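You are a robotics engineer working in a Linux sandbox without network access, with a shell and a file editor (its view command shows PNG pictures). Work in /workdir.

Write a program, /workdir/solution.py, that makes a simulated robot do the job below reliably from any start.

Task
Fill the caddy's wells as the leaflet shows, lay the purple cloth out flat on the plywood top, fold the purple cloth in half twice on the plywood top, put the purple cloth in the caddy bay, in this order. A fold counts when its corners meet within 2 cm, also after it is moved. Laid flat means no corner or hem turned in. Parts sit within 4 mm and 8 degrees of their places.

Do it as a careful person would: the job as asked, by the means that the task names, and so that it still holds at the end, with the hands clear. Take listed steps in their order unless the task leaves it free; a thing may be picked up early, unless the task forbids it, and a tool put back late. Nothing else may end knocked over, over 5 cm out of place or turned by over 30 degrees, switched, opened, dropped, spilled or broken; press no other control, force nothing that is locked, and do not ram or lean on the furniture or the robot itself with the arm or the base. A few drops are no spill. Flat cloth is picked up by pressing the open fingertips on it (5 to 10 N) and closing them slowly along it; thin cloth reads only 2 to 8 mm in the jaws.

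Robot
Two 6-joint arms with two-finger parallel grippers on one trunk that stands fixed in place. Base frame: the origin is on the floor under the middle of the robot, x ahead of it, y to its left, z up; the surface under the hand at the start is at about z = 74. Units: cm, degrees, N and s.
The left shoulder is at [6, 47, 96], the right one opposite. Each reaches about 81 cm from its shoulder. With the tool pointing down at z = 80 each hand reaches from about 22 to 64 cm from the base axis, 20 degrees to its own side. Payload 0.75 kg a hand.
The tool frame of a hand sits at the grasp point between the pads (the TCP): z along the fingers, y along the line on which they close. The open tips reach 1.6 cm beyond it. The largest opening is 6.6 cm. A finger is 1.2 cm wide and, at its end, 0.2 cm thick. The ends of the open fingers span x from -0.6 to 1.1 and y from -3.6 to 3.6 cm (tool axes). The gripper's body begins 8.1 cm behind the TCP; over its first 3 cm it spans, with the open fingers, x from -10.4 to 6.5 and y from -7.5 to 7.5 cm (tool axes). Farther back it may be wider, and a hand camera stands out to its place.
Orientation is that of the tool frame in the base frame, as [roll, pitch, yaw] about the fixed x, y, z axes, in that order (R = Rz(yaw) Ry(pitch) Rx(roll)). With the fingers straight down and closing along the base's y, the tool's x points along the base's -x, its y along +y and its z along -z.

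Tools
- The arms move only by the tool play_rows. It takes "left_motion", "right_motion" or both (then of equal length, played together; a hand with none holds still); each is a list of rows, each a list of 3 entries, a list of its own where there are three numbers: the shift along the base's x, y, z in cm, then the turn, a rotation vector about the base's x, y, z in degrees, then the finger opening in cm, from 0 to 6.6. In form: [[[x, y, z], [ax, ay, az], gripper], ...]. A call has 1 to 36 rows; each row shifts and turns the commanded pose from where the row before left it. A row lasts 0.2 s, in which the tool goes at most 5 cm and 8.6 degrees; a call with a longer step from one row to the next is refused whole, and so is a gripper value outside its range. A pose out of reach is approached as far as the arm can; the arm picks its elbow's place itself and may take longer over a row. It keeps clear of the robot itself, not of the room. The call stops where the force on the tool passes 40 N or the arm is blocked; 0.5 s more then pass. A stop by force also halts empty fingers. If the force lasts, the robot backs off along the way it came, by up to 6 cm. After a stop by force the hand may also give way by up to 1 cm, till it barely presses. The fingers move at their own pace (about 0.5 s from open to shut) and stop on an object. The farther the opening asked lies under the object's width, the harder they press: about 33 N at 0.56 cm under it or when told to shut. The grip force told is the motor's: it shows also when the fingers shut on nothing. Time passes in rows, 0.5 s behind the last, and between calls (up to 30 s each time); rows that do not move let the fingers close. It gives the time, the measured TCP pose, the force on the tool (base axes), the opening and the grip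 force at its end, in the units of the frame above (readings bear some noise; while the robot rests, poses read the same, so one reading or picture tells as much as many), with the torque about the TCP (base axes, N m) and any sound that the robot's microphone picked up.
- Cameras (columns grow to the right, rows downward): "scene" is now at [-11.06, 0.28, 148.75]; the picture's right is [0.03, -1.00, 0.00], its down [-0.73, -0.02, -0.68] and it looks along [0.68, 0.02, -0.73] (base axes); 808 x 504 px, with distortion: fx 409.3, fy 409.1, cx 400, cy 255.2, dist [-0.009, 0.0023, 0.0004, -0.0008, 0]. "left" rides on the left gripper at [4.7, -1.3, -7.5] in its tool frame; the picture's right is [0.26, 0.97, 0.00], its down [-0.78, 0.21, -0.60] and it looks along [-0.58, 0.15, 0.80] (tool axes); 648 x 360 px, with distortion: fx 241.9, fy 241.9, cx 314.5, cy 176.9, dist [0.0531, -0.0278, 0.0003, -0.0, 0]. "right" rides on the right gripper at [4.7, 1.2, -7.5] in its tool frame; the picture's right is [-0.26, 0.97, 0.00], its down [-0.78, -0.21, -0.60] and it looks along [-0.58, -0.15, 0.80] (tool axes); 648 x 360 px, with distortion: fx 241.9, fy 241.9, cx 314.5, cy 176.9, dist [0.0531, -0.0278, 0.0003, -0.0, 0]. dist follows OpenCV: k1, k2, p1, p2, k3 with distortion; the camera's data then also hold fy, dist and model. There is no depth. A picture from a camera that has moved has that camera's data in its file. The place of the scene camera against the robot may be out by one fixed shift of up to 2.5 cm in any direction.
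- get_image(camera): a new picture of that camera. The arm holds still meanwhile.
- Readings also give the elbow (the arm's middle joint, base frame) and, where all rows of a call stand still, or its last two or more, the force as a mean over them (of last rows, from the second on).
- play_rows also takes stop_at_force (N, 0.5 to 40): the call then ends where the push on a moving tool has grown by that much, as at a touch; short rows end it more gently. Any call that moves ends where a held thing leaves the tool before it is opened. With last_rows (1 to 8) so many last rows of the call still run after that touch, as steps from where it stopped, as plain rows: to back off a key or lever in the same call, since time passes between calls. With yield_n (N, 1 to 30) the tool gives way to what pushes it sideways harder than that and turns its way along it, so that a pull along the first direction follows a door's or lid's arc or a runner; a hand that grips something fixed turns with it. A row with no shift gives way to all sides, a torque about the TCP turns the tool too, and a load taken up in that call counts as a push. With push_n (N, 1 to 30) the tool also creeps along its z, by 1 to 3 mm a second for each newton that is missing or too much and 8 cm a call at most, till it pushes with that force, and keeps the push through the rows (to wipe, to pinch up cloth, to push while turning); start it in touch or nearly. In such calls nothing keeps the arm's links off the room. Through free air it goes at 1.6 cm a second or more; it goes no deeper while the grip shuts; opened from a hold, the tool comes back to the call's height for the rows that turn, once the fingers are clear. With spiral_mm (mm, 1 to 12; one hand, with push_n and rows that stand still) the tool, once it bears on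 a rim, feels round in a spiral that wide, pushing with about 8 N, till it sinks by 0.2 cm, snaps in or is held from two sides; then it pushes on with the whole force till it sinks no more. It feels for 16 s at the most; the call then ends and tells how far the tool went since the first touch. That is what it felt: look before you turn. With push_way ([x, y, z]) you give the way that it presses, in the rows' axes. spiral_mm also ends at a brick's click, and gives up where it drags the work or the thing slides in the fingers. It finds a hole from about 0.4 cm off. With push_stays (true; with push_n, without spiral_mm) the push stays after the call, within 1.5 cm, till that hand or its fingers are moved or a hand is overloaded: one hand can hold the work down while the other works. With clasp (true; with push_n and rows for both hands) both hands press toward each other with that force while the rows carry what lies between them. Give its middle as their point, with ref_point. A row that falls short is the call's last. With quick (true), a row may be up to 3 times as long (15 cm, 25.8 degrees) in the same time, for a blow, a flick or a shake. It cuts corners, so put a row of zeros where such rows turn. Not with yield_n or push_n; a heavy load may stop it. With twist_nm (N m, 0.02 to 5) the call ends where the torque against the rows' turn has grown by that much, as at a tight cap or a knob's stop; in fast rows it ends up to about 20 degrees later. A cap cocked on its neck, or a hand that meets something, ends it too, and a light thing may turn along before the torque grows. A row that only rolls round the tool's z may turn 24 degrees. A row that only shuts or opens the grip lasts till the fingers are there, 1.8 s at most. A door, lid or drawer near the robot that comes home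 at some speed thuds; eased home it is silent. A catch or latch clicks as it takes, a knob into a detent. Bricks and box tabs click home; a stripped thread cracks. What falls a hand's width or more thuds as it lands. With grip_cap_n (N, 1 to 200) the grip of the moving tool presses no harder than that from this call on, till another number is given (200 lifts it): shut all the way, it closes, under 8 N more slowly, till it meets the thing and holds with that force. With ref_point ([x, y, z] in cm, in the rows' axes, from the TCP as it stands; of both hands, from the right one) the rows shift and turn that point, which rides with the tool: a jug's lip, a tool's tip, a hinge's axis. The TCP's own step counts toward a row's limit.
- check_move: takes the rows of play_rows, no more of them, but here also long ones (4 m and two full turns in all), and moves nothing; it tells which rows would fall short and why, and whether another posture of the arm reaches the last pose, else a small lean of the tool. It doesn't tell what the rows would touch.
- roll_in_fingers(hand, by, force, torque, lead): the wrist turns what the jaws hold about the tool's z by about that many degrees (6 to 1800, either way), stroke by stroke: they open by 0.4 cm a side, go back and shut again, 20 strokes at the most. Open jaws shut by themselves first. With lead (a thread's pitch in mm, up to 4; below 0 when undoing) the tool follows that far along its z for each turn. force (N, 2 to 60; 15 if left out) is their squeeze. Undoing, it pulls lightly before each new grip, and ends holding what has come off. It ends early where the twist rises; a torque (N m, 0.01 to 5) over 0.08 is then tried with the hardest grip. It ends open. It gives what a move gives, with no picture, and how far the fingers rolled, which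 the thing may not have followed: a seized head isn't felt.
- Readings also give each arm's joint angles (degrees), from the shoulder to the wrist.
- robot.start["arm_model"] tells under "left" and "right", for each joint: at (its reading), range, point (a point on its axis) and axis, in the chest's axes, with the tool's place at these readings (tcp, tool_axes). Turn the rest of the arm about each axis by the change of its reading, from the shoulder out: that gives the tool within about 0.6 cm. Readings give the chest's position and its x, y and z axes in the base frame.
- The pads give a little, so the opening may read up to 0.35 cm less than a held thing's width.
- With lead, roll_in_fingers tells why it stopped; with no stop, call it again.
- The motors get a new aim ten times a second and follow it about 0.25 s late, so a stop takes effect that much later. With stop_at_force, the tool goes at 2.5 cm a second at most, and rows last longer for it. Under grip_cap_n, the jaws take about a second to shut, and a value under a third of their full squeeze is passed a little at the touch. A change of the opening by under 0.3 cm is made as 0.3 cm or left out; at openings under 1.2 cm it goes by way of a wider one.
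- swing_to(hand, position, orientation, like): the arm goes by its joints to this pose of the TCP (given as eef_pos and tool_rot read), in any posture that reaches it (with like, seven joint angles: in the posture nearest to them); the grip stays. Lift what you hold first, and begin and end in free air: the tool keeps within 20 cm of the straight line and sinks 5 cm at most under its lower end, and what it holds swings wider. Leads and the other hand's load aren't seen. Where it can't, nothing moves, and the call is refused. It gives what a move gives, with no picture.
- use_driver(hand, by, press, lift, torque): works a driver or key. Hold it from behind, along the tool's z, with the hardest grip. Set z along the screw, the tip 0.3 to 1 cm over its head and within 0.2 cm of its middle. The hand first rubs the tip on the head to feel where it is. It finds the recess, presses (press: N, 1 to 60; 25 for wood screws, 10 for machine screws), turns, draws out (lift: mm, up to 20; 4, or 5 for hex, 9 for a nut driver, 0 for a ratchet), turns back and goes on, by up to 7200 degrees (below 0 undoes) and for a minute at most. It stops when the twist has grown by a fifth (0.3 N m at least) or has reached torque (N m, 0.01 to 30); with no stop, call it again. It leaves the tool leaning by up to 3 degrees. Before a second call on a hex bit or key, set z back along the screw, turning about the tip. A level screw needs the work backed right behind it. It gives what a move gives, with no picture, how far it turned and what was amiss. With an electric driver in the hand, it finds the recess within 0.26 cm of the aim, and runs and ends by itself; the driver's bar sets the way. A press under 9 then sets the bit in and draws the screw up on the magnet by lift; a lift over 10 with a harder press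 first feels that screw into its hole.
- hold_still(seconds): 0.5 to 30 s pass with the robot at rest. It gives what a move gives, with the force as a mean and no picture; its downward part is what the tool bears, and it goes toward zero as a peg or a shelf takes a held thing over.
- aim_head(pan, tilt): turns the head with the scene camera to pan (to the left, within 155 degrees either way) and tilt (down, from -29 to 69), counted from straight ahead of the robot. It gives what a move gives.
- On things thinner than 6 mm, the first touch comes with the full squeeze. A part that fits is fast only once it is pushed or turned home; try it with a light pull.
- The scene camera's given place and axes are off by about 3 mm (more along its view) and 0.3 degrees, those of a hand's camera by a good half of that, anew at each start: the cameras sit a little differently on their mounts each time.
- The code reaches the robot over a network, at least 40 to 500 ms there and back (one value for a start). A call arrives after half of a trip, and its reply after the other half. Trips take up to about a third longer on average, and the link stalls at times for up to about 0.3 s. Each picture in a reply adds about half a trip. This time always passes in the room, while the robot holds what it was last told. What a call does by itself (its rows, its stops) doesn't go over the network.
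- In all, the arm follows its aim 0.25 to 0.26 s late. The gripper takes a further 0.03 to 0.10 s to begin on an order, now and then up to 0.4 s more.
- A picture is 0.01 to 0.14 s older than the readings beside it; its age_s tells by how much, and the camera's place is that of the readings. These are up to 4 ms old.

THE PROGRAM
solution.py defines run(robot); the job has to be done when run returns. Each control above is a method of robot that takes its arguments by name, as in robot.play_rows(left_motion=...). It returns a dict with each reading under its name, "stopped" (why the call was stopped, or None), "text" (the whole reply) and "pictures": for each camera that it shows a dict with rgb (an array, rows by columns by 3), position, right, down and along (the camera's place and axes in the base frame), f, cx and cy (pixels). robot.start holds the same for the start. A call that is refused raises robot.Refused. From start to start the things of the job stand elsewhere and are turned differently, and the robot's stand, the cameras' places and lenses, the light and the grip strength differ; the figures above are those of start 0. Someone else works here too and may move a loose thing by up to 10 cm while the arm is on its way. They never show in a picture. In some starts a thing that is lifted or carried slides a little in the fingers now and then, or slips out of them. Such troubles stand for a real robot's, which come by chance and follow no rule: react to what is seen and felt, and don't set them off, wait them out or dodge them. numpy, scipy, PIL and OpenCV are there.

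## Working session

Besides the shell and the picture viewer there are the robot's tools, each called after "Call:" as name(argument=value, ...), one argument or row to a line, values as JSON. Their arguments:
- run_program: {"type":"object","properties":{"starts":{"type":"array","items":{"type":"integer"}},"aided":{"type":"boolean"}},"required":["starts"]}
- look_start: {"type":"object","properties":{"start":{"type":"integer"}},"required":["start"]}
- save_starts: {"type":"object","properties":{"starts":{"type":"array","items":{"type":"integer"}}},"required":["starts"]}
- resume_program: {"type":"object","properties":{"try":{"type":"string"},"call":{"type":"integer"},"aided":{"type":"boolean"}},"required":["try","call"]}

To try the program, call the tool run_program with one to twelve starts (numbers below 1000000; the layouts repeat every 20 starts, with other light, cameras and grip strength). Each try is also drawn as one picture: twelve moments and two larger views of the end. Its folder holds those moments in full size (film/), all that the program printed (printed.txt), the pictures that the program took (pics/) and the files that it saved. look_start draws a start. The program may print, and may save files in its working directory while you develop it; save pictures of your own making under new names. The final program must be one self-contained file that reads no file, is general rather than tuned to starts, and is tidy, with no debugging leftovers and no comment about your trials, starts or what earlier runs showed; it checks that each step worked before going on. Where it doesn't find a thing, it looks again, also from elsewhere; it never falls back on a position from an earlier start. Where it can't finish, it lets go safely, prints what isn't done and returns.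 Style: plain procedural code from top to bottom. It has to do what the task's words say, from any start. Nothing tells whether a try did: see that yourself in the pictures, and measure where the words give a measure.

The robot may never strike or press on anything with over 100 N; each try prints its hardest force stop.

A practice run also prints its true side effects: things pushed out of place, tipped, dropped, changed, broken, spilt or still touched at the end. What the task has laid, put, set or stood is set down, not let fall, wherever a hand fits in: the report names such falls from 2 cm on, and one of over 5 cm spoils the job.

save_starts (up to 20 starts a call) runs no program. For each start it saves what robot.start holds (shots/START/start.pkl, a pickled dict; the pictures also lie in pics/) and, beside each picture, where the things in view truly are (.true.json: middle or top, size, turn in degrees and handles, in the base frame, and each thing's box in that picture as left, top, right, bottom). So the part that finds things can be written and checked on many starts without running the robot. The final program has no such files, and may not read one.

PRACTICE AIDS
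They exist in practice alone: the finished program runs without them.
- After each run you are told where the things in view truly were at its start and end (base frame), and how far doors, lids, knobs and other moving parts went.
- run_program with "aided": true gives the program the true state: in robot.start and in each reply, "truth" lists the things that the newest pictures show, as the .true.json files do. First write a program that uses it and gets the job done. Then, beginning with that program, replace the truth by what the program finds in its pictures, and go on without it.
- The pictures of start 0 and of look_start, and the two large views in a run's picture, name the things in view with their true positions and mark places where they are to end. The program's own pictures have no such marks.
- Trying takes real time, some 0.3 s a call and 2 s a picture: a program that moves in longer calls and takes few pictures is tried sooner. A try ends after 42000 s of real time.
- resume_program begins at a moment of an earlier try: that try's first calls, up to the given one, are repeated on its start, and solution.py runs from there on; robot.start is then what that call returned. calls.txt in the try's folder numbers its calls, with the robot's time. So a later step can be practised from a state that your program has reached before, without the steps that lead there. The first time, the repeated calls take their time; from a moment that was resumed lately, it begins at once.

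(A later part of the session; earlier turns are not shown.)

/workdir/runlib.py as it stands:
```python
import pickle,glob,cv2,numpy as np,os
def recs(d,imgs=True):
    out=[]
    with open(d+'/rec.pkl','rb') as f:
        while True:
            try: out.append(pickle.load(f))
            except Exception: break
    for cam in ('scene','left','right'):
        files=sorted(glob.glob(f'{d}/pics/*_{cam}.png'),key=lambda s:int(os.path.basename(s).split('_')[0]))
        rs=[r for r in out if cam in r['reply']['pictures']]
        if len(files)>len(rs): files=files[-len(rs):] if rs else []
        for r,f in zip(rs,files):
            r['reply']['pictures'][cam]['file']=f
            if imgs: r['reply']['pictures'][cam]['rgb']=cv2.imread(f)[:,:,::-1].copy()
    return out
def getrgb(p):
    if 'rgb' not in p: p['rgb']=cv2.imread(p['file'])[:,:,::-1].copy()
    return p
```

```bash
cd /workdir && cat src/base.py src/camera.py src/motion.py
```

```text
import math

import cv2
import numpy as np
from scipy import ndimage
from scipy.optimize import least_squares
from scipy.spatial.transform import Rotation

# ---------------------------------------------------------------- geometry

TOOL_DOWN = np.diag([-1.0, 1.0, -1.0])
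MIRROR = np.diag([1.0, -1.0, 1.0])
UP = np.array([0.0, 0.0, 1.0])


def rot_x(deg):
    c, s = math.cos(math.radians(deg)), math.sin(math.radians(deg))
    return np.array([[1, 0, 0], [0, c, -s], [0, s, c]])


def rot_y(deg):
    c, s = math.cos(math.radians(deg)), math.sin(math.radians(deg))
    return np.array([[c, 0, s], [0, 1, 0], [-s, 0, c]])


def rot_z(deg):
    c, s = math.cos(math.radians(deg)), math.sin(math.radians(deg))
    return np.array([[c, -s, 0], [s, c, 0], [0, 0, 1]])


def rot_vec(deg):
    """Rotation matrix of a rotation vector given in degrees."""
    return cv2.Rodrigues(np.radians(np.asarray(deg, float)))[0]


def vec_rot(matrix):
    """Rotation vector, in degrees, of a rotation matrix."""
    return Rotation.from_matrix(matrix).as_rotvec(degrees=True)


def tool_rot(azimuth, tilt=0.0):
    """Tool orientation: fingers down, leaning by tilt toward azimuth, closing across it."""
    return rot_z(azimuth) @ rot_y(-tilt) @ TOOL_DOWN


def wrap(deg, period=360.0):
    return (deg + period / 2) % period - period / 2


def heading(vector):
    return math.degrees(math.atan2(vector[1], vector[0]))


def direction(deg):
    return np.array([math.cos(math.radians(deg)), math.sin(math.radians(deg))])


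def unit(vector):
    vector = np.asarray(vector, float)
    return vector / max(np.linalg.norm(vector), 1e-9)


def at_height(xy, z):
    return np.array([xy[0], xy[1], z], float)


# -------------------------------------------------------------- kinematics

SHOULDER = {"left": np.array([6.0, 47.0, 96.0]), "right": np.array([6.0, -47.0, 96.0])}
UPPER_ARM, FOREARM, HAND_LENGTH, ELBOW_OFFSET = 30.594, 30.0, 20.0, 11.31
JOINT_LOW = np.array([-100.0, -70.0, 33.0, -115.0, 14.0, -168.0])
JOINT_HIGH = np.array([100.0, 66.0, 165.0, 115.0, 120.0, 168.0])
TOOL_IN_WRIST = np.array([[0.0, 0.0, 1.0], [0.0, 1.0, 0.0], [-1.0, 0.0, 0.0]])


def arm_points(hand, q):
    """Elbow, wrist, TCP and tool orientation for the six joint angles."""
    waist = rot_z(q[0])
    elbow = waist @ rot_y(q[1] + ELBOW_OFFSET)[:, 2] * UPPER_ARM
    forearm = waist @ rot_y(q[1] + q[2] - 90)
    wrist = elbow + forearm[:, 0] * FOREARM
    rot = forearm @ rot_x(q[3]) @ rot_y(q[4]) @ rot_x(q[5]) @ TOOL_IN_WRIST
    points = np.array([elbow, wrist, wrist + rot[:, 2] * HAND_LENGTH])
    if hand == "left":
        points, rot = points @ MIRROR, MIRROR @ rot @ MIRROR
    return points + SHOULDER[hand], rot


def forward(hand, q):
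    points, rot = arm_points(hand, q)
    return points[2], rot


def inverse(hand, pos, rot):
    """Joint angles of the elbow-up, wrist-bent-down posture; out of reach, the arm comes out straight."""
    wrist = pos - rot[:, 2] * HAND_LENGTH - SHOULDER[hand]
    if hand == "left":
        wrist, rot = MIRROR @ wrist, MIRROR @ rot @ MIRROR
    reach = math.sqrt(wrist @ wrist)
    waist = heading(wrist)
    rise = math.degrees(math.asin(wrist[2] / reach))
    reach = min(max(reach, 2.0), UPPER_ARM + FOREARM - 1e-6)
    at_shoulder = math.degrees(math.acos((UPPER_ARM ** 2 + reach ** 2 - FOREARM ** 2) / (2 * UPPER_ARM * reach)))
    at_wrist = math.degrees(math.acos((FOREARM ** 2 + reach ** 2 - UPPER_ARM ** 2) / (2 * FOREARM * reach)))
    shoulder = 90 - rise - at_shoulder - ELBOW_OFFSET
    dip = at_wrist - rise
    m = (rot_z(waist) @ rot_y(dip)).T @ rot @ TOOL_IN_WRIST.T
    return np.array([waist, shoulder, dip + 90 - shoulder,
                     math.degrees(math.atan2(m[1, 0], -m[2, 0])),
                     math.degrees(math.acos(min(1.0, max(-1.0, m[0, 0])))),
                     math.degrees(math.atan2(m[0, 1], m[0, 2]))])


def reading(reply, hand):
    """TCP position and orientation as the motors read them."""
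    rot = Rotation.from_euler("xyz", reply[hand + "_tool_rot"], degrees=True).as_matrix()
    return np.array(reply[hand + "_eef_pos"], float), rot


def joint_margin(q):
    """Degrees left to the nearest bound of the joints' comfortable range."""
    return float(min(np.min(q - JOINT_LOW), np.min(JOINT_HIGH - q)))


# An arm's errors: six joint zeros, shift and lean of its foot, three link lengths, shift and turn of its camera.
ERROR_SPREAD = np.array([0.9, 0.5, 0.5, 2.5, 2.5, 2.5, 1.5, 1.5, 0.5, 0.35, 0.35,
                         0.15, 0.15, 0.12, 0.1, 0.1, 0.1, 0.15, 0.15, 0.15])


def true_pose(hand, errors, q):
    """Where the tool truly is when the motors read the joint angles q."""
    (elbow, wrist, tcp), rot = arm_points(hand, q + errors[:6])
    foot = SHOULDER[hand]
    tcp = tcp + errors[11] * (elbow - foot) / UPPER_ARM + errors[12] * (wrist - elbow) / FOREARM + errors[13] * rot[:, 2]
    lean = rot_x(errors[9]) @ rot_y(errors[10])
    return foot + lean @ (tcp - foot) + errors[6:9], lean @ rot


def joints_for(hand, errors, pos, rot):
    """The joint readings at which the tool truly has this pose."""
    lean = rot_x(errors[9]) @ rot_y(errors[10])
    rot = lean.T @ rot
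    pos = SHOULDER[hand] + lean.T @ (pos - errors[6:9] - SHOULDER[hand]) - errors[13] * rot[:, 2]
    (elbow, wrist, _), _ = arm_points(hand, inverse(hand, pos, rot))
    pos = pos - errors[11] * (elbow - SHOULDER[hand]) / UPPER_ARM - errors[12] * (wrist - elbow) / FOREARM
    return inverse(hand, pos, rot) - errors[:6]


def true_camera(hand, errors, q, mount):
    """True place and axes of the hand's camera."""
    pos, rot = true_pose(hand, errors, q)
    return pos + rot @ (mount[0] + errors[14:17]), mount[1] @ (rot @ rot_vec(errors[17:20])).T


def fit_errors(hand, errors, mount, sightings):
    """The arm's errors that best explain where its camera was found to be."""
    def misses(values):
        parts = [values / ERROR_SPREAD]
        for q, pos, axes, weight in sightings:
            cam_pos, cam_axes = true_camera(hand, values, q, mount)
            turn = np.degrees(cv2.Rodrigues(cam_axes.T @ axes)[0].ravel())
            parts.append(weight @ np.r_[cam_pos - pos, turn])
        return np.concatenate(parts)

    for _ in range(3):
        now = misses(errors)
        slopes = np.stack([(misses(errors + 1e-4 * e) - now) / 1e-4 for e in np.eye(len(errors))], 1)
        errors = errors - np.linalg.lstsq(slopes, now, rcond=None)[0]
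    return errors, np.linalg.norm(misses(errors)[len(errors):].reshape(-1, 6), axis=1)


# ----------------------------------------------------------------- cameras

def camera_of(picture):
    """The picture with its camera's place and axes as arrays."""
    axes = np.array([picture["right"], picture["down"], picture["along"]], float)
    u, _, vt = np.linalg.svd(axes)
    return {"rgb": picture["rgb"], "pos": np.array(picture["position"], float), "axes": u @ vt,
            "f": np.array([picture["f"], picture.get("fy", picture["f"])], float),
            "centre": np.array([picture["cx"], picture["cy"]], float),
            "dist": np.array(picture.get("dist", np.zeros(5)), float)}


def distort(cam, x, y):
    k1, k2, p1, p2, k3 = cam["dist"]
    r2 = np.minimum(x * x + y * y, 2.6)
    gain = 1 + r2 * (k1 + r2 * (k2 + r2 * k3))
    return (x * gain + 2 * p1 * x * y + p2 * (r2 + 2 * x * x),
            y * gain + p1 * (r2 + 2 * y * y) + 2 * p2 * x * y)


def project(cam, points):
    local = (np.asarray(points, float) - cam["pos"]) @ cam["axes"].T
    depth = np.maximum(local[..., 2], 0.3)
    return np.stack(distort(cam, local[..., 0] / depth, local[..., 1] / depth), -1) * cam["f"] + cam["centre"]


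def rays(cam, pixels):
    seen = (np.asarray(pixels, float) - cam["centre"]) / cam["f"]
    x, y = seen[..., 0], seen[..., 1]
    for _ in range(8):
        dx, dy = distort(cam, x, y)
        x, y = x + seen[..., 0] - dx, y + seen[..., 1] - dy
    return np.stack([x, y, np.ones_like(x)], -1) @ cam["axes"]


def on_plane(cam, pixels, z):
    """Where the pixels' rays meet the level plane at height z."""
    way = rays(cam, pixels)
    return cam["pos"] + way * ((z - cam["pos"][2]) / np.minimum(way[..., 2], -1e-3))[..., None]


def sample(image, pixels):
    pixels = np.asarray(pixels, np.float32)
    flat = pixels.reshape(-1, 2)
    padded = np.zeros((-(-len(flat) // 1024) * 1024, 2), np.float32)
    padded[:len(flat)] = flat
    values = cv2.remap(image, padded.reshape(-1, 1024, 2), None, cv2.INTER_LINEAR, borderMode=cv2.BORDER_REPLICATE)
    return values.reshape((-1,) + image.shape[2:])[:len(flat)].reshape(pixels.shape[:-1] + image.shape[2:])


def in_picture(cam, pixels, margin=2):
    rows, cols = cam["rgb"].shape[:2]
    u, v = pixels[..., 0], pixels[..., 1]
    return (u >= margin) & (u <= cols - 1 - margin) & (v >= margin) & (v <= rows - 1 - margin)


def moved(cam, change):
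    """The camera shifted (cm) and turned about its own place (degrees)."""
    return dict(cam, pos=cam["pos"] + change[:3], axes=cam["axes"] @ rot_vec(change[3:]).T)


FINGER_SHAPES = ([(0.0, -0.2, 1.75), (1.3, -0.2, 1.75), (0.0, 0.3, 1.75), (1.3, 0.3, 1.75), (2.5, 0.2, -4.0),
                  (2.5, 2.2, -4.0), (-0.5, -0.1, -4.0), (-0.5, 2.2, -4.0)],
                 [(2.5, 0.2, -3.9), (2.5, 2.6, -3.9), (-0.5, -0.1, -3.9), (-0.5, 2.6, -3.9), (3.1, 0.2, -4.9),
                  (3.1, 2.8, -4.9), (2.9, 0.2, -6.3), (2.9, 2.8, -6.3), (-1.5, -0.1, -7.5), (-1.5, 2.8, -7.5)])


def blot(mask, cam, corners, grow=0):
    """Mark in mask what the convex body with these corners covers."""
    corners = np.asarray(corners, float)
    depth = (corners - cam["pos"]) @ cam["axes"][2]
    if depth.max() < 0.3:
        return
    hull = cv2.convexHull(np.clip(project(cam, corners), -3000, 3000).round().astype(np.int32))
    cv2.fillConvexPoly(mask, hull, 1)
    if grow:
        cv2.polylines(mask, [hull], True, 1, 2 * grow)


def finger_mask(cam, pos, rot, opening):
    mask = np.zeros(cam["rgb"].shape[:2], np.uint8)
    for side in (-1, 1):
        for shape in FINGER_SHAPES:
            corners = (np.array(shape) + [0, opening / 2, 0]) * [1, side, 1]
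            blot(mask, cam, pos + corners @ rot.T, 3)
    return mask


def visible(cam, pixels):
    """Which pixels lie in the picture and are not hidden."""
    seen = in_picture(cam, pixels, 3)
    if "hidden" in cam:
        u, v = np.where(seen[..., None], pixels, 0).round().astype(int).T
        seen &= cam["hidden"][v, u].T == 0
    return seen


def edge_pixels(cam, edges):
    """Pixels of model edge points, and their normals in the picture."""
    pixels = project(cam, edges[:, :3])
    along = project(cam, edges[:, :3] + 0.02 * edges[:, 3:6]) - pixels
    normal = np.stack([along[:, 1], -along[:, 0]], 1) / np.maximum(np.linalg.norm(along, axis=1), 1e-9)[:, None]
    outward = project(cam, edges[:, :3] + 0.02 * edges[:, 6:9]) - pixels
    return pixels, normal * np.sign(np.sum(normal * outward, 1))[:, None]


def profiles(image, pixels, normals, reach):
    """The image's values across each edge point, in half-pixel steps, averaged a little along the edge."""
    steps = np.arange(-reach - 1, reach + 1.01, 0.5)
    line = pixels[:, None] + normals[:, None] * steps[:, None]
    side = normals[:, None, ::-1] * [1, -1]
    return steps[2:-2], sum(sample(image, line + k * side) for k in (-1, 0, 1)) / 3


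def best_peak(steps, strength):
    """Place and height of the strongest inner peak of each row, nearer peaks preferred."""
    inner = strength[:, 1:-1]
    peaks = np.where((inner >= strength[:, :-2]) & (inner >= strength[:, 2:]), inner, 0)
    best = np.argmax(peaks * (1 - 0.5 * (steps[1:-1] / steps[-1]) ** 2), 1)
    rows = np.arange(len(best))
    before, top, after = strength[rows, best], strength[rows, best + 1], strength[rows, best + 2]
    fine = np.clip(0.5 * (after - before) / np.maximum(2 * top - before - after, 1e-6), -0.5, 0.5)
    return steps[best + 1] + 0.5 * fine, peaks[rows, best]


def solve_edges(pixels_of, values, goal, normals, weights, information, middle, scale):
    """Robust Gauss-Newton: bring the model's pixels onto the found edges, under a Gaussian prior."""
    for _ in range(3):
        now = pixels_of(values)
        miss = np.sum((goal - now) * normals, 1)
        slopes = np.stack([np.sum((pixels_of(values + 1e-3 * e) - now) * normals, 1) / 1e-3
                           for e in np.eye(len(values))], 1)
        trust = weights / (1 + (miss / scale) ** 2) ** 2
        gained = slopes.T @ (slopes * trust[:, None])
        values = values + np.linalg.solve(gained + information,
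                                          slopes.T @ (trust * miss) + information @ (middle - values))
    return values, gained, miss


# ------------------------------------------------------------------ moving

HANDS = ("left", "right")
PARK = {"left": np.array([28.0, 58.0, 106.0]), "right": np.array([28.0, -62.0, 106.0])}
FULL_OPEN, LONGEST_REACH = 6.6, 59.6
TIP = np.array([0.65, 0.0, 1.55])


def take_readings(job, reply):
    for hand in HANDS:
        pos, rot = reading(reply, hand)
        job[hand].update(read=(pos, rot), q=inverse(hand, pos, rot), opening=reply[hand + "_opening"],
                         force=np.array(reply[hand + "_contact_force"], float))
    job["time"] = reply["t"]


def new_job(robot):
    job = {"robot": robot, "table": 74.0}
    for hand in HANDS:
        pos, rot = reading(robot.start, hand)
        cam = camera_of(robot.start["pictures"][hand])
        job[hand] = {"aim": (pos, rot), "grip": FULL_OPEN, "errors": np.zeros(len(ERROR_SPREAD)), "sightings": [],
                     "mount": (rot.T @ (cam["pos"] - pos), cam["axes"] @ rot)}
    take_readings(job, robot.start)
    return job


def tool_pose(job, hand):
    return true_pose(hand, job[hand]["errors"], job[hand]["q"])


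def aimed_pose(job, hand):
    return true_pose(hand, job[hand]["errors"], inverse(hand, *job[hand]["aim"]))


def joints_at(job, hand, pos, rot):
    return joints_for(hand, job[hand]["errors"], np.asarray(pos, float), rot)


def play_together(job, motions, **options):
    """Play rows on one or both hands and keep track of the commanded poses. Gives why it stopped early, or None."""
    for first in range(0, len(next(iter(motions.values()))), 36):
        chunks = {hand: rows[first:first + 36] for hand, rows in motions.items()}
        reply = job["robot"].play_rows(**options, **{
            hand + "_motion": [[[float(v) for v in shift], [float(v) for v in turn], float(grip)]
                               for shift, turn, grip in rows] for hand, rows in chunks.items()})
        take_readings(job, reply)
        job["text"] = reply["text"]
        stopped = reply["stopped"] or ("out of reach" if "out of reach" in reply["text"] else None)
        for hand, rows in chunks.items():
            arm = job[hand]
            pos, rot = arm["aim"]
            for shift, turn, _ in rows:
                pos, rot = pos + shift, rot_vec(turn) @ rot
            astray = np.linalg.norm(pos - arm["read"][0]) > 6.0
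            arm.update(aim=arm["read"] if stopped or astray or "push_n" in options else (pos, rot), grip=rows[-1][2])
            if astray and not stopped and "push_n" not in options: note("ASTRAY", hand, pos, arm["read"][0])  # DEV
        if stopped:
            note("STOPPED", list(motions), stopped, [(tool_pose(job, h)[0].round(1), job[h]["force"]) for h in motions])
            return stopped
    return None


def play(job, hand, rows, **options):
    return play_together(job, {hand: rows}, **options)


def still_rows(grip, count):
    return [(np.zeros(3), np.zeros(3), grip)] * count


def leg_poses(hand, start_q, goal_q, count):
    """Poses along a straight line of the TCP, the tool turning as the joints would, kept within the arm's reach."""
    start, goal = forward(hand, start_q)[0], forward(hand, goal_q)[0]
    poses = []
    for share in np.arange(1, count + 1) / count:
        rot = forward(hand, start_q + (goal_q - start_q) * share)[1]
        pos = start + (goal - start) * share
        wrist = pos - rot[:, 2] * HAND_LENGTH - SHOULDER[hand]
        poses.append((pos - unit(wrist) * max(0.0, np.linalg.norm(wrist) - LONGEST_REACH), rot))
    return poses


def leg_rows(hand, aim, goal_q, count, grip):
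    poses = [aim] + leg_poses(hand, inverse(hand, *aim), goal_q, count)
    return [(b[0] - a[0], vec_rot(b[1] @ a[1].T), grip) for a, b in zip(poses, poses[1:])], poses[-1]


def move_together(job, paths, grips=None, step=4.0, turn=7.5, rest=0, **options):
    """Take one or both tools through lists of true poses, leg by leg, with at most step cm and turn degrees a row."""
    grips = {hand: job[hand]["grip"] for hand in paths} | (grips or {})
    aims = {hand: job[hand]["aim"] for hand in paths}
    motions = {hand: [] for hand in paths}
    for goals in zip(*paths.values()):
        joints = {hand: joints_at(job, hand, *goal) for hand, goal in zip(paths, goals)}
        count = 1
        while True:
            legs = {hand: leg_rows(hand, aims[hand], joints[hand], count, grips[hand]) for hand in paths}
            excess = max(max(np.linalg.norm(shift) / step, np.linalg.norm(swing) / turn)
                         for rows, _ in legs.values() for shift, swing, _ in rows)
            if excess <= 1.0 or count > 200:
                break
            count = max(count + 1, int(count * excess))
        for hand, (rows, aim) in legs.items():
            motions[hand] += rows
            aims[hand] = aim
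    return play_together(job, {hand: rows + still_rows(grips[hand], rest) for hand, rows in motions.items()}, **options)


def move(job, hand, poses, grip=None, **options):
    return move_together(job, {hand: poses}, None if grip is None else {hand: grip}, **options)


def set_grip(job, hand, grip, rows=2, **options):
    return play(job, hand, still_rows(grip, rows), **options)


def leaning(job, hand, pos, azimuth):
    """A pose at pos whose fingers point down, or lean outward as little as the arm's reach allows."""
    outward = at_height(unit(pos[:2] - SHOULDER[hand][:2]), 0)
    best = (-np.inf, None)
    for lean in list(range(0, 80, 4)) + [-8, -16]:
        rot = rot_vec(np.cross(outward, UP) * lean) @ tool_rot(azimuth)
        margin = joint_margin(joints_at(job, hand, pos, rot))
        if margin > 1:
            return pos, rot
        best = max(best, (margin, lean, rot), key=lambda choice: choice[0])
    return pos, best[2]


def park(job, hand):
    pos, rot = aimed_pose(job, hand)
    rise = [(at_height(pos, 92.0), rot)] if pos[2] < 91 else []
    move(job, hand, rise + [(PARK[hand], tool_rot(0))], step=4.8, turn=8.0)


def hand_look(job, hand):
    """A new picture from the hand's camera, placed by what is known of the arm's errors."""
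    arm = job[hand]
    cam = camera_of(job["robot"].get_image(camera=hand)["pictures"][hand])
    rot = cam["axes"].T @ arm["mount"][1]
    pos = cam["pos"] - rot @ arm["mount"][0]
    arm.update(read=(pos, rot), q=inverse(hand, pos, rot))
    cam.update(hidden=finger_mask(cam, pos, rot, arm["opening"]), q=arm["q"], hand=hand)
    return placed_camera(job, cam)


def placed_camera(job, cam):
    arm = job[cam["hand"]]
    pos, axes = true_camera(cam["hand"], arm["errors"], cam["q"], arm["mount"])
    return dict(cam, pos=pos, axes=axes)


def scene_look(job):
    cam = camera_of(job["robot"].get_image(camera="scene")["pictures"]["scene"])
    return moved(cam, job.get("scene_error", np.zeros(6)))


def viewing_pose(job, hand, target, distance, rot):
    """The tool pose at which the hand's camera sees target clear of the fingers."""
    eye = job[hand]["mount"][0]
    return np.asarray(target, float) - rot @ (unit([-0.3, -0.08 * eye[1], 0.95]) * distance + eye), rot
```

```bash
cd /workdir && cat src/calib.py src/clothsee.py fake.py
```

```text
# ------------------------------------------ fitting the arms to the caddy

# Views of the caddy for an arm: turn from the line shoulder-caddy, tilt of the tool, distance of the camera.
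CALIBRATION_VIEWS = [(0, 12, 29), (-65, 8, 26), (-35, 32, 23), (0, 40, 31), (35, 32, 23), (65, 8, 26)]


def find_caddy(job):
    """Find the caddy in the scene picture, trying other head poses if need be."""
    for pan, tilt in ((0, 49), (-12, 45), (12, 54), (0, 40)):
        take_readings(job, job["robot"].aim_head(pan=pan, tilt=tilt))
        job["scene_error"] = np.zeros(6)
        cam = scene_look(job)
        fitted, caddy, _, count, share = fit_caddy(cam, search_caddy(cam, job["table"]),
                                                   [0.01, 0.01, 1.5, 0.3, 0.3, 0.01, 3, 3, 5], (4, 3, 2, 2))
        note("caddy", caddy["pos"], caddy["yaw"], count, share)
        if count > 120 and share > 0.6:
            job["caddy"] = caddy
            job["scene_error"] = np.r_[fitted["pos"] - cam["pos"], vec_rot(fitted["axes"].T @ cam["axes"])]
            return fitted
    return None


def add_sighting(job, cam, settled):
    """Fit the hand's camera to the caddy it sees, and the arm's errors to all such fits."""
    arm = job[cam["hand"]]
    spread = [0.6] * 3 + [1.5] * 3 if settled else [1.8] * 3 + [4.0] * 3
    start = coarse_turn(cam, job["caddy"], 3.0 if settled else 10.5)
    fitted, _, information, count, share = fit_caddy(cam, job["caddy"], spread + [1e-3] * 3, start=start)
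    if count < 150 or share < 0.65:
        note("no sighting", count, share)
        return False
    doubt = 0.3 * np.linalg.inv(information + 1e-3 * np.eye(6)) + np.diag([0.02] * 3 + [0.05] * 3) ** 2
    sightings = arm["sightings"] + [(cam["q"], fitted["pos"], fitted["axes"], np.linalg.cholesky(np.linalg.inv(doubt)).T)]
    errors, misses = fit_errors(cam["hand"], arm["errors"], arm["mount"], sightings)
    note("sighting", count, share, "shift", fitted["pos"] - cam["pos"], "misses", misses.round(1))
    if misses.max() > 7:
        return False
    arm.update(errors=errors, sightings=sightings)
    return True


def calibration_pose(job, hand, swing, tilt, distance, height):
    """The reachable pose above height that is nearest to the wanted view of the caddy."""
    target = caddy_point(job["caddy"], 6, 0, CADDY_HEIGHT)
    toward = heading(target - SHOULDER[hand])
    best = (np.inf, None)
    for share in (1.0, 0.8, 0.6, 0.4):
        for more_tilt in (0, 7, 14, 21, 28):
            for farther in (0, 3, 6, 10, 15):
                pos, rot = viewing_pose(job, hand, target, distance + farther,
                                        tool_rot(toward + swing * share, tilt + more_tilt))
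                cost = 30 * (1 - share) + 0.5 * more_tilt + farther
                if (cost < best[0] and pos[2] > height and 23 < pos[0] < target[0] + 7
                        and joint_margin(joints_at(job, hand, pos, rot)) > 3):
                    best = (cost, (pos, rot))
    return best[1]


def calibrate(job, hand, height):
    """Look at the caddy from several sides to learn where the hand truly is."""
    for view in CALIBRATION_VIEWS:
        pose = calibration_pose(job, hand, *view, height)
        if pose is not None:
            move(job, hand, [pose], grip=FULL_OPEN, step=4.8, turn=8.0, rest=2)
            add_sighting(job, hand_look(job, hand), len(job[hand]["sightings"]) >= 3)
    return len(job[hand]["sightings"]) >= 3


# -------------------------------------------------------- seeing the cloth

CLOTH_SIDE = 29.5


def tints(cam, neutral):
    """Red and blue against green, as logarithms, with the camera's colour cast taken out."""
    rgb = cv2.GaussianBlur(cam["rgb"].astype(np.float32), (0, 0), 0.7) + 4
    return np.log(rgb[..., [0, 2]] / rgb[..., 1:2]) - neutral


def neutral_of(cam):
    """The camera's colour cast, read from the grey things in the picture."""
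    values = tints(cam, 0)[::3, ::3].reshape(-1, 2)
    neutral = np.zeros(2)
    for width in (0.2, 0.12, 0.08):
        near = values[np.linalg.norm(values - neutral, axis=1) < width]
        if len(near) > 100:
            neutral = np.median(near, 0)
    return neutral.astype(np.float32)


def purple_mask(cam):
    """The pixels of the largest purple thing in the picture."""
    red, blue = np.moveaxis(tints(cam, neutral_of(cam)), 2, 0)
    loose = cv2.morphologyEx(((blue > 0.08) & (red > 0.03)).astype(np.uint8), cv2.MORPH_OPEN, np.ones((2, 2), np.uint8))
    loose = np.roll(loose, (-1, -1), (0, 1)) | loose
    loose &= ((blue > 0.08) & (red > 0.03))
    count, labels = cv2.connectedComponents(cv2.morphologyEx(loose, cv2.MORPH_CLOSE, np.ones((3, 3), np.uint8)))
    sure = np.bincount(labels[(blue > 0.3) & (red > 0.14) & (red < blue + 0.15)], minlength=count)
    sure[0] = 0
    return ndimage.binary_fill_holes((sure > max(40, 0.15 * sure.max()))[labels]).astype(np.uint8)


def outline_of(cam, z):
    """The cloth's outline on the level plane z: points 0.25 cm apart, anticlockwise; None if it isn't in view."""
    smooth = cv2.GaussianBlur(cv2.resize(purple_mask(cam) * 255, None, fx=3, fy=3, interpolation=cv2.INTER_LINEAR), (0, 0), 1.2)
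    contours, _ = cv2.findContours((smooth > 110).astype(np.uint8), cv2.RETR_EXTERNAL, cv2.CHAIN_APPROX_NONE)
    if not contours:
        return None
    points = on_plane(cam, (max(contours, key=cv2.contourArea)[:, 0] - 1) / 3, z)[:, :2]
    if cv2.contourArea(points.astype(np.float32), True) < 0:
        points = points[::-1]
    points = ndimage.gaussian_filter1d(points, 1.5, axis=0, mode="wrap")
    along = np.r_[0, np.cumsum(np.linalg.norm(np.roll(points, -1, 0) - points, axis=1))]
    steps = np.arange(0, along[-1], 0.25)
    return np.stack([np.interp(steps, along[:-1], points[:, k], period=along[-1]) for k in (0, 1)], 1)


def area_of(outline):
    return cv2.contourArea(outline.astype(np.float32))


def middle_of(outline):
    moments = cv2.moments(outline.astype(np.float32))
    return np.array([moments["m10"], moments["m01"]]) / max(moments["m00"], 1e-6)


def tips_of(outline, arm=3.5, bluntest=142):
    """The outline's outward corners: place, opening angle and the direction into the cloth."""
    span = int(arm / 0.25)
    ahead, behind = np.roll(outline, -span, 0) - outline, np.roll(outline, span, 0) - outline
    angle = np.degrees(np.arctan2(ahead[:, 0] * behind[:, 1] - ahead[:, 1] * behind[:, 0], np.sum(ahead * behind, 1))) % 360
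    found = np.flatnonzero((angle == ndimage.minimum_filter1d(angle, span + 1, mode="wrap")) & (angle < bluntest))
    return [{"xy": outline[k], "angle": float(angle[k]), "inward": heading(ahead[k]) + angle[k] / 2, "index": int(k)}
            for k in found]


def turned(points, deg):
    return np.asarray(points, float) @ rot_z(deg)[:2, :2].T


def box_corners(middle, yaw, size):
    return middle + turned(np.array([[1, 1], [-1, 1], [-1, -1], [1, -1]]) * np.asarray(size) / 2, yaw)


def fit_square(outline):
    """Where the cloth would lie with its flaps opened: middle, yaw, and the length of outline that runs on its hems."""
    tangent = np.roll(outline, -4, 0) - np.roll(outline, 4, 0)
    tangent /= np.maximum(np.linalg.norm(tangent, axis=1, keepdims=True), 1e-6)
    half = CLOTH_SIDE / 2
    best = (-np.inf,)
    for yaw in np.arange(-45, 45, 1.0):
        points, along = turned(outline, -yaw), np.abs(turned(tangent, -yaw))
        score, middle = 0.0, []
        for axis in (0, 1):
            low, high = points[:, axis].min(), points[:, axis].max()
            shifts = np.r_[low + half + np.arange(0, 1.6, 0.25), high - half - np.arange(0, 1.6, 0.25), (low + high) / 2]
            beyond = np.abs(points[:, axis] - shifts[:, None]) - half
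            merit = 0.25 * np.sum(np.exp(-(beyond / 0.7) ** 2) * (along[:, axis] < 0.3) - np.clip(beyond - 0.8, 0, 3), 1)
            score += merit.max()
            middle.append(shifts[np.argmax(merit)])
        best = max(best, (score, yaw, *middle))
    return turned(best[2:], best[1]), best[1], best[0]


def gaps_of(outline, middle, yaw):
    """The parts of the square that the cloth doesn't cover, deepest first: depth, the deepest point and the fold's middle."""
    cell = 0.2
    count = int(CLOTH_SIDE / cell)
    covered = np.zeros((count, count), np.uint8)
    cv2.fillPoly(covered, [(turned(outline - middle, -yaw)[:, ::-1] / cell + count / 2 - 0.5).round().astype(np.int32)], 1)
    depth = cv2.distanceTransform(1 - covered, cv2.DIST_L2, 5) * cell
    labels, found = ndimage.label(depth > 0.9)
    gaps = []
    for label in range(1, found + 1):
        cells = np.argwhere(labels == label)
        depths = depth[labels == label]
        points = middle + turned((cells + 0.5 - count / 2) * cell, yaw)
        gaps.append({"depth": float(depths.max()), "far": points[np.argmax(depths)], "area": len(cells) * cell ** 2,
                     "middle": np.average(points, 0, depths)})
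    return sorted(gaps, key=lambda gap: -gap["depth"])
# dry run of solution.py against a kinematic fake (replays recorded pictures): catches plain errors
import sys,os,numpy as np,lib0
from runlib import *
src=open('/workdir/solution.py').read();G={};exec(compile(src,'solution.py','exec'),G)
R=recs('/workdir/runs/'+sys.argv[1],False);os.chdir('/tmp')
class Fake:
    class Refused(Exception): pass
    def __init__(s):
        s.start=R[0]['reply'];[getrgb(p) for p in s.start['pictures'].values()]
        s.pose={h:G['reading'](s.start,h) for h in ('left','right')};s.g={'left':6.6,'right':6.6};s.t=0
        s.pics={c:[r['reply'] for r in R[1:] if c in r['reply']['pictures']] for c in ('scene','left','right')}
    def rep(s):
        d=dict(t=s.t,stopped=None,text='',pictures={})
        for h,(p,r) in s.pose.items():
            d.update({h+'_eef_pos':list(p),h+'_tool_rot':list(G['Rotation'].from_matrix(r).as_euler('xyz',degrees=True)),h+'_opening':max(.2,s.g[h]),h+'_contact_force':[0,0,0],h+'_gripper_force':0})
        return d
    def play_rows(s,**k):
        for h in s.pose:
            rows=k.get(h+'_motion',[]);assert len(rows)<=36
            for a,b,g in rows:
                assert np.linalg.norm(a)<=5 and np.linalg.norm(b)<=8.6 and 0<=g<=6.6,(a,b,g)
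                s.pose[h]=(s.pose[h][0]+a,G['rot_vec'](b)@s.pose[h][1]);s.g[h]=g;s.t+=.2
        return s.rep()
    def aim_head(s,**k): return s.rep()
    def hold_still(s,**k): return s.rep()
    def get_image(s,camera):
        L=s.pics[camera];r=L.pop(0) if len(L)>1 else L[0];getrgb(r['pictures'][camera]);return r
if os.path.exists('log.txt'): os.remove('log.txt')
G['run'](Fake())
```

```bash
cd /workdir && ls runs && for d in 006_start1 007_start3 006_start4; do timeout 250 python3 fake.py $d 2>&1 | tail -5; tail -n 12 /tmp/log.txt | cut -c1-220; done
```

```text
002_start0
003_start1
003_start2
003_start3
003_start4
003_start5
003_start6
004_start0
004_start13
004_start2
004_start6
004_start7
005_start0
005_start7
006_start0
006_start1
006_start10
006_start2
006_start3
006_start4
006_start6
006_start8
007_start0
007_start1
007_start2
007_start3
007_start6
007_start8
[67 82 3] gap [79.37, 33.65] mirror [66.82, 25.44] true [73.31, 22.42, 78.1]
[69 84 3] drag [49.13, 26.31] way -165.82 need 23.86 room 15.0 tip []
[72 87 3] pinch [49.13, 26.31] pressed [-0.0, 0.0, 0.1] opening 0.2 dt 1.4 to corner 5.33
[73 89 3] carried 0.2
[77 91 3] SEE 5 open 0.71 area 0.71 top 76.9 [[36.3, 43.8, 74.1], [48.3, 28.2, 74.2], [70.0, 22.1, 74.4], [63.3, 49.4, 74.1]] sides [27.6, 19.7, 22.5, 28.1]
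[77 91 3] state support 56.93 long 40.13 gaps [(11.4, [42.0, 16.0]), (1.1, [36.0, 45.0])]
[77 91 3] gap [42.18, 16.36] mirror [47.64, 38.9] true [48.31, 28.22, 74.2]
[79 95 3] no closer tip
[79 95 3] drag [46.04, 29.97] way -162.87 need 11.68 room 11.0 tip [112.75097394731351]
[82 97 3] pinch [46.04, 29.97] pressed [-0.0, 0.0, 0.1] opening 0.2 dt 1.4 to corner 5.71
[83 99 3] carried 0.2
[87 101 3] SEE 6 open 0.72 area 0.71 top 76.9 [[34.1, 50.3, 74.3], [43.4, 33.3, 74.1], [64.1, 23.6, 74.3], [61.4, 51.8, 74.1]] sides [27.3, 19.4, 22.9, 28.3]
[69 83 2] no closer tip
[72 86 2] pinch [29.61, 18.91] pressed [-0.0, 0.0, 0.1] opening 0.2 dt 1.4 to corner 7.35
[72 86 2] lay -35 8.72 [63.93, 34.3]
[73 92 2] carried 0.2
[77 95 2] SEE 5 open 0.19 area 1.43 top 109.9 [[42.6, 22.8, 90.7], [45.9, 11.5, 109.1], [47.4, 27.0, 89.0], [44.6, 40.9, 104.1]] sides [22.6, 21.8, 25.4, 20.7]
[77 95 2] state support -227.34 long 58.27 gaps [(5.0, [65.0, 60.0]), (1.0, [66.0, 30.0])]
[77 95 2] gap [65.27, 60.0] mirror [73.97, 55.42] true [44.64, 40.86, 104.1]
[79 97 2] no closer edge
[79 97 2] drag [60.93, 39.59] way -168.99 need 34.74 room 32.0 tip []
[82 100 2] pinch [60.93, 39.59] pressed [-0.0, 0.0, 0.1] opening 0.2 dt 1.4 to corner 20.22
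[83 103 2] carried 0.2
[87 105 3] SEE 6 open 0.33 area 0.28 top 78.7 [[42.0, 24.0, 74.1], [29.4, 11.7, 78.6], [45.4, 26.2, 74.1], [29.0, 39.2, 74.6]] sides [20.0, 18.2, 22.1, 20.9]
[69 77 2] no closer edge
[69 77 2] drag [47.35, 34.4] way 128.84 need 36.24 room 28.0 tip []
[72 80 2] pinch [47.35, 34.4] pressed [-0.0, 0.0, 0.1] opening 0.2 dt 1.4 to corner 7.23
[73 83 2] carried 0.2
[77 85 3] SEE 5 open 0.77 area 0.77 top 76.4 [[31.4, 39.7, 74.2], [43.5, 20.0, 74.5], [63.2, 21.9, 74.6], [57.6, 48.9, 74.1]] sides [27.8, 23.1, 19.8, 27.6]
[77 85 3] state support 40.77 long 36.41 gaps [(7.4, [42.0, 13.0]), (5.0, [69.0, 24.0])]
[77 85 3] gap [41.69, 13.2] mirror [46.44, 27.3] true [43.54, 20.02, 74.5]
[79 88 3] no closer tip
[79 88 3] drag [56.98, 47.99] way 63.35 need 23.79 room 18.0 tip [111.34913378118837]
[82 90 3] pinch [56.98, 47.99] pressed [-0.0, -0.0, 0.1] opening 0.2 dt 1.4 to corner 6.32
[83 92 3] carried 0.2
[87 95 3] SEE 6 open 0.73 area 0.74 top 76.4 [[36.0, 33.9, 74.2], [52.7, 17.9, 74.6], [70.3, 24.0, 75.8], [60.1, 48.1, 74.1]] sides [28.0, 23.1, 18.7, 26.2]
```

```bash
cd /workdir && cat src/caddy.py src/items.py
```

```text
# ------------------------------------------------- the caddy and its wells

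CADDY_HALF, CADDY_HEIGHT, BAY_END, BAY_FLOOR, WALL = (16.6, 10.4), 3.0, 3.4, 0.4, 0.6
WELLS = {"tin": ((12.81, 6.42), (5.78,)), "blue": ((13.21, -0.81), (4.67,)), "green": ((13.2, -7.23), (3.97, 4.0)),
         "red": ((6.61, 6.81), (2.8, 5.22)), "teal": ((6.81, 0.79), (3.58,)), "orange": ((6.81, -3.83), (2.68,)),
         "white": ((6.81, -8.14), (4.39, 2.41))}


def line_edges(a, b, normal, step):
    count = max(2, int(np.linalg.norm(np.subtract(b, a)) / step))
    share = (np.arange(count)[:, None] + 0.5) / count
    points = np.array(a, float) + share * np.subtract(b, a)
    return np.hstack([points, np.tile(unit(np.subtract(b, a)), (count, 1)), np.tile(normal, (count, 1))])


def rim_edges(middle, size, z, step):
    """Points round a circle or a rectangle: place, tangent and outward normal in each row."""
    if len(size) == 1:
        turn = np.linspace(0, 2 * np.pi, max(12, int(np.pi * size[0] / step)), endpoint=False)
        out = np.stack([np.cos(turn), np.sin(turn), 0 * turn], 1)
        return np.hstack([at_height(middle, z) + out * size[0] / 2, np.cross(UP, out), out])
    sides = []
    for out in np.array([[1.0, 0, 0], [0, 1, 0], [-1, 0, 0], [0, -1, 0]]):
        along = np.cross(UP, out)
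        half = np.array([size[0], size[1], 0]) / 2
        mid = at_height(middle, z) + out * half
        sides.append(line_edges(mid - along * (half - 0.15), mid + along * (half - 0.15), out, step))
    return np.vstack(sides)


def caddy_edges(caddy, eye, step=0.45):
    """The caddy's edges as seen from eye, with normals that point to the brighter side."""
    turn = rot_z(caddy["yaw"])
    local_eye = turn.T @ (eye - caddy["pos"])
    parts = [rim_edges(middle, size, CADDY_HEIGHT, step) for middle, size in WELLS.values()]
    top = rim_edges((0, 0), 2 * np.array(CADDY_HALF), CADDY_HEIGHT, 1.6 * step)
    facing = np.sum((local_eye - top[:, :3]) * top[:, 6:9], 1) > 0
    foot = top[facing] - [0, 0, CADDY_HEIGHT, 0, 0, 0, 0, 0, 0]
    brow = top[facing & (top[:, 0] > BAY_END)] * [1, 1, 1, 1, 1, 1, -1, -1, -1]
    inner = CADDY_HALF[1] - WALL - 0.3
    parts += [top[~facing], foot, brow,
              line_edges((BAY_END, -inner, CADDY_HEIGHT), (BAY_END, inner, CADDY_HEIGHT), (1, 0, 0), step)]
    edges = np.vstack(parts).reshape(-1, 3, 3) @ turn.T
    edges[:, 0] += caddy["pos"]
    firmness = np.ones(len(edges))
    start = sum(len(part) for part in parts[:-3])
    firmness[start:start + len(foot)] = 0.15
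    return edges.reshape(-1, 9), firmness


def grey_of(cam):
    return cv2.GaussianBlur(cam["rgb"].astype(np.float32).mean(2), (0, 0), 0.6)


def edge_field(cam, blur):
    """Brightness gradients, flattened so that weak and strong edges count alike."""
    level = cv2.GaussianBlur(np.log(grey_of(cam) + 8), (0, 0), blur)
    field = np.dstack([cv2.Sobel(level, cv2.CV_32F, 1, 0), cv2.Sobel(level, cv2.CV_32F, 0, 1)]) * (blur / 8)
    field /= np.linalg.norm(field, axis=2, keepdims=True) + 0.05
    if "hidden" in cam:
        field[cam["hidden"] > 0] = 0
    field[[0, -1]] = 0
    field[:, [0, -1]] = 0
    return field


def coarse_turn(cam, caddy, span):
    """The camera turned, by up to span degrees, to where the caddy's edges match best."""
    edges, _ = caddy_edges(caddy, cam["pos"], 0.9)
    _, normals = edge_pixels(cam, edges)
    field = edge_field(cam, 2.2)
    local = (edges[:, :3] - cam["pos"]) @ cam["axes"].T
    near = local[:, 2] > 0.45 * np.linalg.norm(local, axis=1)
    grid = np.arange(-span, span + 0.01, 0.75)
    turns = np.array([(a, b, c) for a in grid for b in grid for c in (-2.5, 0, 2.5)])
    turned = np.einsum("kij,nj->kni", Rotation.from_rotvec(turns, degrees=True).as_matrix(), local[near])
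    pixels = project(dict(cam, pos=np.zeros(3), axes=np.eye(3)), turned)
    score = np.sum(sample(field, pixels) * normals[near], (1, 2)) * (1 - 0.1 * np.sum(turns ** 2, 1) / span ** 2)
    return dict(cam, axes=rot_vec(turns[np.argmax(score)]) @ cam["axes"])


def shifted_caddy(caddy, change):
    return {"pos": caddy["pos"] + [change[0], change[1], 0], "yaw": caddy["yaw"] + change[2]}


def caddy_point(caddy, x, y, z=0.0):
    return caddy["pos"] + rot_z(caddy["yaw"]) @ np.array([x, y, z], float)


def fit_caddy(cam, caddy, spread, reaches=(7, 5, 3, 2, 2), start=None):
    """Lay the caddy's model on the picture by moving the camera (6 values) and the caddy (3), within spread.

    Gives the camera, the caddy, the camera's information matrix, how many edge points agree, and their share."""
    grey = grey_of(cam)
    prior = np.diag(1 / np.asarray(spread, float) ** 2)
    change = np.zeros(9)
    if start is not None:
        change[:6] = np.r_[start["pos"] - cam["pos"], vec_rot(start["axes"].T @ cam["axes"])]
    for reach in reaches:
        now, placed = moved(cam, change[:6]), shifted_caddy(caddy, change[6:])
        edges, firmness = caddy_edges(placed, now["pos"])
        pixels, normals = edge_pixels(now, edges)
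        use = visible(cam, pixels) & ((edges[:, :3] - now["pos"]) @ now["axes"][2] > 3)
        if use.sum() < 20:
            return cam, caddy, np.zeros((6, 6)), 0, 0.0
        steps, values = profiles(grey, pixels[use], normals[use], reach)
        offset, height = best_peak(steps, values[:, 4:] - values[:, :-4])
        contrast = height / (values.min(1) + 10)
        weights = firmness[use] * np.clip((contrast - 0.04) / 0.15, 0, 1)
        local = (edges[use, :3] - placed["pos"]) @ rot_z(placed["yaw"])

        def pixels_of(c):
            trial = shifted_caddy(caddy, c[6:])
            return project(moved(cam, c[:6]), trial["pos"] + local @ rot_z(trial["yaw"]).T)

        change, gained, miss = solve_edges(pixels_of, change, pixels[use] + normals[use] * offset[:, None],
                                           normals[use], weights, prior, np.zeros(9), 0.45 * reach)
    agree = (np.abs(miss) < 0.8) & (contrast > 0.06)
    return (moved(cam, change[:6]), shifted_caddy(caddy, change[6:]), gained[:6, :6],
            int(agree.sum()), float(agree.mean()))


def top_view(cam, image, x_range, y_range, z, cell):
    """The image resampled on a level plane: rows run along x, columns along y."""
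    xs, ys = np.arange(*x_range, cell), np.arange(*y_range, cell)
    grid = np.stack(np.meshgrid(xs, ys, [z], indexing="ij"), -1)[:, :, 0]
    pixels = project(cam, grid).astype(np.float32)
    return cv2.remap(image, pixels, None, cv2.INTER_LINEAR, borderMode=cv2.BORDER_REPLICATE), grid, pixels


def search_caddy(cam, table_z):
    """Rough place of the caddy: a dark slab with bright sides, then its edges."""
    cell = 0.5
    grey, grid, _ = top_view(cam, grey_of(cam), (5, 100), (-70, 60), table_z + CADDY_HEIGHT, cell)
    dark = np.clip(2.4 - 3 * grey / np.median(grey[grid[..., 0] > 25]), -1, 1).astype(np.float32)
    u, v = np.meshgrid(np.arange(-20, 20.1, cell), np.arange(-20, 20.1, cell), indexing="ij")
    best = (-np.inf,)
    for yaw in range(-40, 41, 5):
        x, y = np.tensordot(rot_z(-yaw)[:2, :2], np.stack([u, v]), 1)
        beyond = np.maximum(np.abs(x) - CADDY_HALF[0], np.abs(y) - CADDY_HALF[1])
        slab = (x > -6) * ((beyond < 0) * 0.5 - ((beyond > 0.5) & (beyond < 3)))
        score = cv2.matchTemplate(dark, slab.astype(np.float32), cv2.TM_CCORR)
        i, j = np.unravel_index(np.argmax(score), score.shape)
        best = max(best, (score[i, j], yaw, i + len(u) // 2, j + len(u) // 2))
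    rough = {"pos": at_height(grid[best[2], best[3]], table_z), "yaw": float(best[1])}
    field = edge_field(cam, 1.3)
    steps = np.arange(-2.4, 2.41, 0.3)
    shifts = np.array([(a, b, 0) for a in steps for b in steps])
    best = (-np.inf,)
    for turn in np.arange(-6, 6.1, 2):
        edges, _ = caddy_edges(shifted_caddy(rough, (0, 0, turn)), cam["pos"], 0.9)
        _, normals = edge_pixels(cam, edges)
        score = np.sum(sample(field, project(cam, edges[:, :3] + shifts[:, None])) * normals, (1, 2))
        best = max(best, (score.max(), *shifts[np.argmax(score), :2], turn))
    return shifted_caddy(rough, best[1:])


# --------------------------------------------------------------- the parts

# Each part is a stack of pieces: (diameter or two side lengths, foot, top, radius of the edges).
PARTS = {"tin": [((5.6,), 0.0, 3.75, 0.17), ((5.62,), 3.75, 4.8, 0.05)],
         "blue": [((4.48,), 0.0, 9.2, 0.2), ((4.18,), 9.2, 11.2, 0.14)],
         "green": [((3.8, 3.8), 0.0, 7.25, 0.4), ((2.1,), 7.25, 9.2, 0.08)],
         "red": [((2.6, 5.0), 0.0, 7.82, 0.38), ((2.1,), 7.82, 9.8, 0.1)],
         "teal": [((3.39,), 0.0, 8.0, 0.22), ((2.1,), 8.0, 10.0, 0.12)],
         "orange": [((2.48,), 0.0, 4.8, 0.2), ((2.1,), 4.8, 6.8, 0.08)],
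         "white": [((4.2, 2.2), 0.0, 5.8, 0.33)]}


def piece_distance(piece, local):
    """Signed distance from points, in the part's own axes, to one piece of it."""
    size, foot, top, _ = piece
    rise = np.abs(local[..., 2] - (foot + top) / 2) - (top - foot) / 2
    if len(size) == 1:
        gaps = np.stack([np.hypot(local[..., 0], local[..., 1]) - size[0] / 2, rise], -1)
    else:
        gaps = np.stack([np.abs(local[..., 0]) - size[0] / 2, np.abs(local[..., 1]) - size[1] / 2, rise], -1)
    return np.linalg.norm(np.maximum(gaps, 0), axis=-1) + np.minimum(gaps.max(-1), 0)


def piece_corners(piece):
    size, foot, top, _ = piece
    if len(size) == 1:
        ring = [direction(turn) * size[0] / 2 for turn in range(0, 360, 20)]
    else:
        ring = [(a * size[0] / 2, b * size[1] / 2) for a in (-1, 1) for b in (-1, 1)]
    return np.array([at_height(point, z) for point in ring for z in (foot, top)])


def piece_outline(piece, eye, step):
    """The outline of one piece as seen from eye, in the part's own axes, with outward normals."""
    size, foot, top, radius = piece
    core = np.array(size) - 2 * radius
    low, high = foot + radius, top - radius
    found = []
    for z, way in ((low, -1), (high, 1)):
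        rim = rim_edges((0, 0), core, z, step)
        side_seen = np.sum((eye - rim[:, :3]) * rim[:, 6:9], 1) > 0
        rim[:, 8] = way
        found.append(rim[side_seen != (way * (eye[2] - z) > 0)])
    if len(size) == 1:
        spread = math.degrees(math.acos(min(1.0, core[0] / 2 / max(math.hypot(eye[0], eye[1]), 1e-6))))
        posts = [direction(heading(eye) + side * spread) * core[0] / 2 for side in (-1, 1) if spread > 0]
    else:
        posts = [np.array([a, b]) * core / 2 for a in (-1, 1) for b in (-1, 1)
                 if (a * eye[0] > core[0] / 2) != (b * eye[1] > core[1] / 2)]
    found += [line_edges(at_height(post, low), at_height(post, high), at_height(unit(post), 0), step) for post in posts]
    edges = np.vstack(found)
    normal = np.cross(edges[:, 3:6], eye - edges[:, :3])
    normal *= (np.sign(np.sum(normal * edges[:, 6:9], 1)) / np.linalg.norm(normal, axis=1))[:, None]
    return np.hstack([edges[:, :3] + radius * normal, edges[:, 3:6], normal])


def part_outline(name, pos, rot, eye, step=0.25):
    """The visible outlines of a part's pieces, in the base frame."""
    eye = rot.T @ (eye - pos)
    pieces = PARTS[name]
    found = []
    for piece in pieces:
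        edges = piece_outline(piece, eye, step)
        way = eye - edges[:, :3]
        way /= np.linalg.norm(way, axis=1, keepdims=True)
        sight = edges[:, None, :3] + way[:, None] * np.arange(0.1, 9, 0.3)[:, None]
        for other in pieces:
            if other is not piece:
                keep = piece_distance(other, sight).min(1) > -0.02
                edges, sight = edges[keep], sight[keep]
        found.append(edges)
    edges = np.vstack(found).reshape(-1, 3, 3) @ rot.T
    edges[:, 0] += pos
    return edges.reshape(-1, 9)


def blot_part(mask, cam, name, pos, rot, grow=0):
    for piece in PARTS[name]:
        blot(mask, cam, pos + piece_corners(piece) @ rot.T, grow)


def fit_part(cam, name, pos, rot, spread, reaches=(6, 4, 2.5, 2), pivot=0.0, start=None):
    """Lay a part's outline on the picture by a shift and a turn about its axis' point at height pivot.

    Gives its pose, the number of outline points that agree and their share."""
    colours = cv2.GaussianBlur(cam["rgb"].astype(np.float32), (0, 0), 0.6)
    prior = np.diag(1 / np.asarray(spread, float) ** 2)

    def placed(c):
        turned = rot_vec(c[3:]) @ rot
        return pos + c[:3] + (rot - turned)[:, 2] * pivot, turned

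    change = np.zeros(6) if start is None else np.array(start, float)
    for reach in reaches:
        now_pos, now_rot = placed(change)
        edges = part_outline(name, now_pos, now_rot, cam["pos"])
        pixels, normals = edge_pixels(cam, edges)
        use = visible(cam, pixels)
        if use.sum() < 12:
            return pos, rot, 0, 0.0
        steps, values = profiles(colours, pixels[use], normals[use], reach)
        offset, height = best_peak(steps, np.linalg.norm(values[:, 4:] - values[:, :-4], axis=2))
        contrast = height / (np.linalg.norm(values, axis=2).mean(1) + 20)
        weights = np.clip((contrast - 0.04) / 0.15, 0, 1) * 0.5
        local = (edges[use, :3] - now_pos) @ now_rot

        def pixels_of(c):
            trial_pos, trial_rot = placed(c)
            return project(cam, trial_pos + local @ trial_rot.T)

        change, _, miss = solve_edges(pixels_of, change, pixels[use] + normals[use] * offset[:, None],
                                      normals[use], weights, prior, np.zeros(6), 0.5 * reach)
    agree = (np.abs(miss) < 1.0) & (contrast > 0.08)
    fit_part.last = (edges[use], pixels[use] + normals[use] * offset[:, None], normals[use], weights, miss)  # DEV
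    return *placed(change), int(agree.sum()), float(agree.mean())
```

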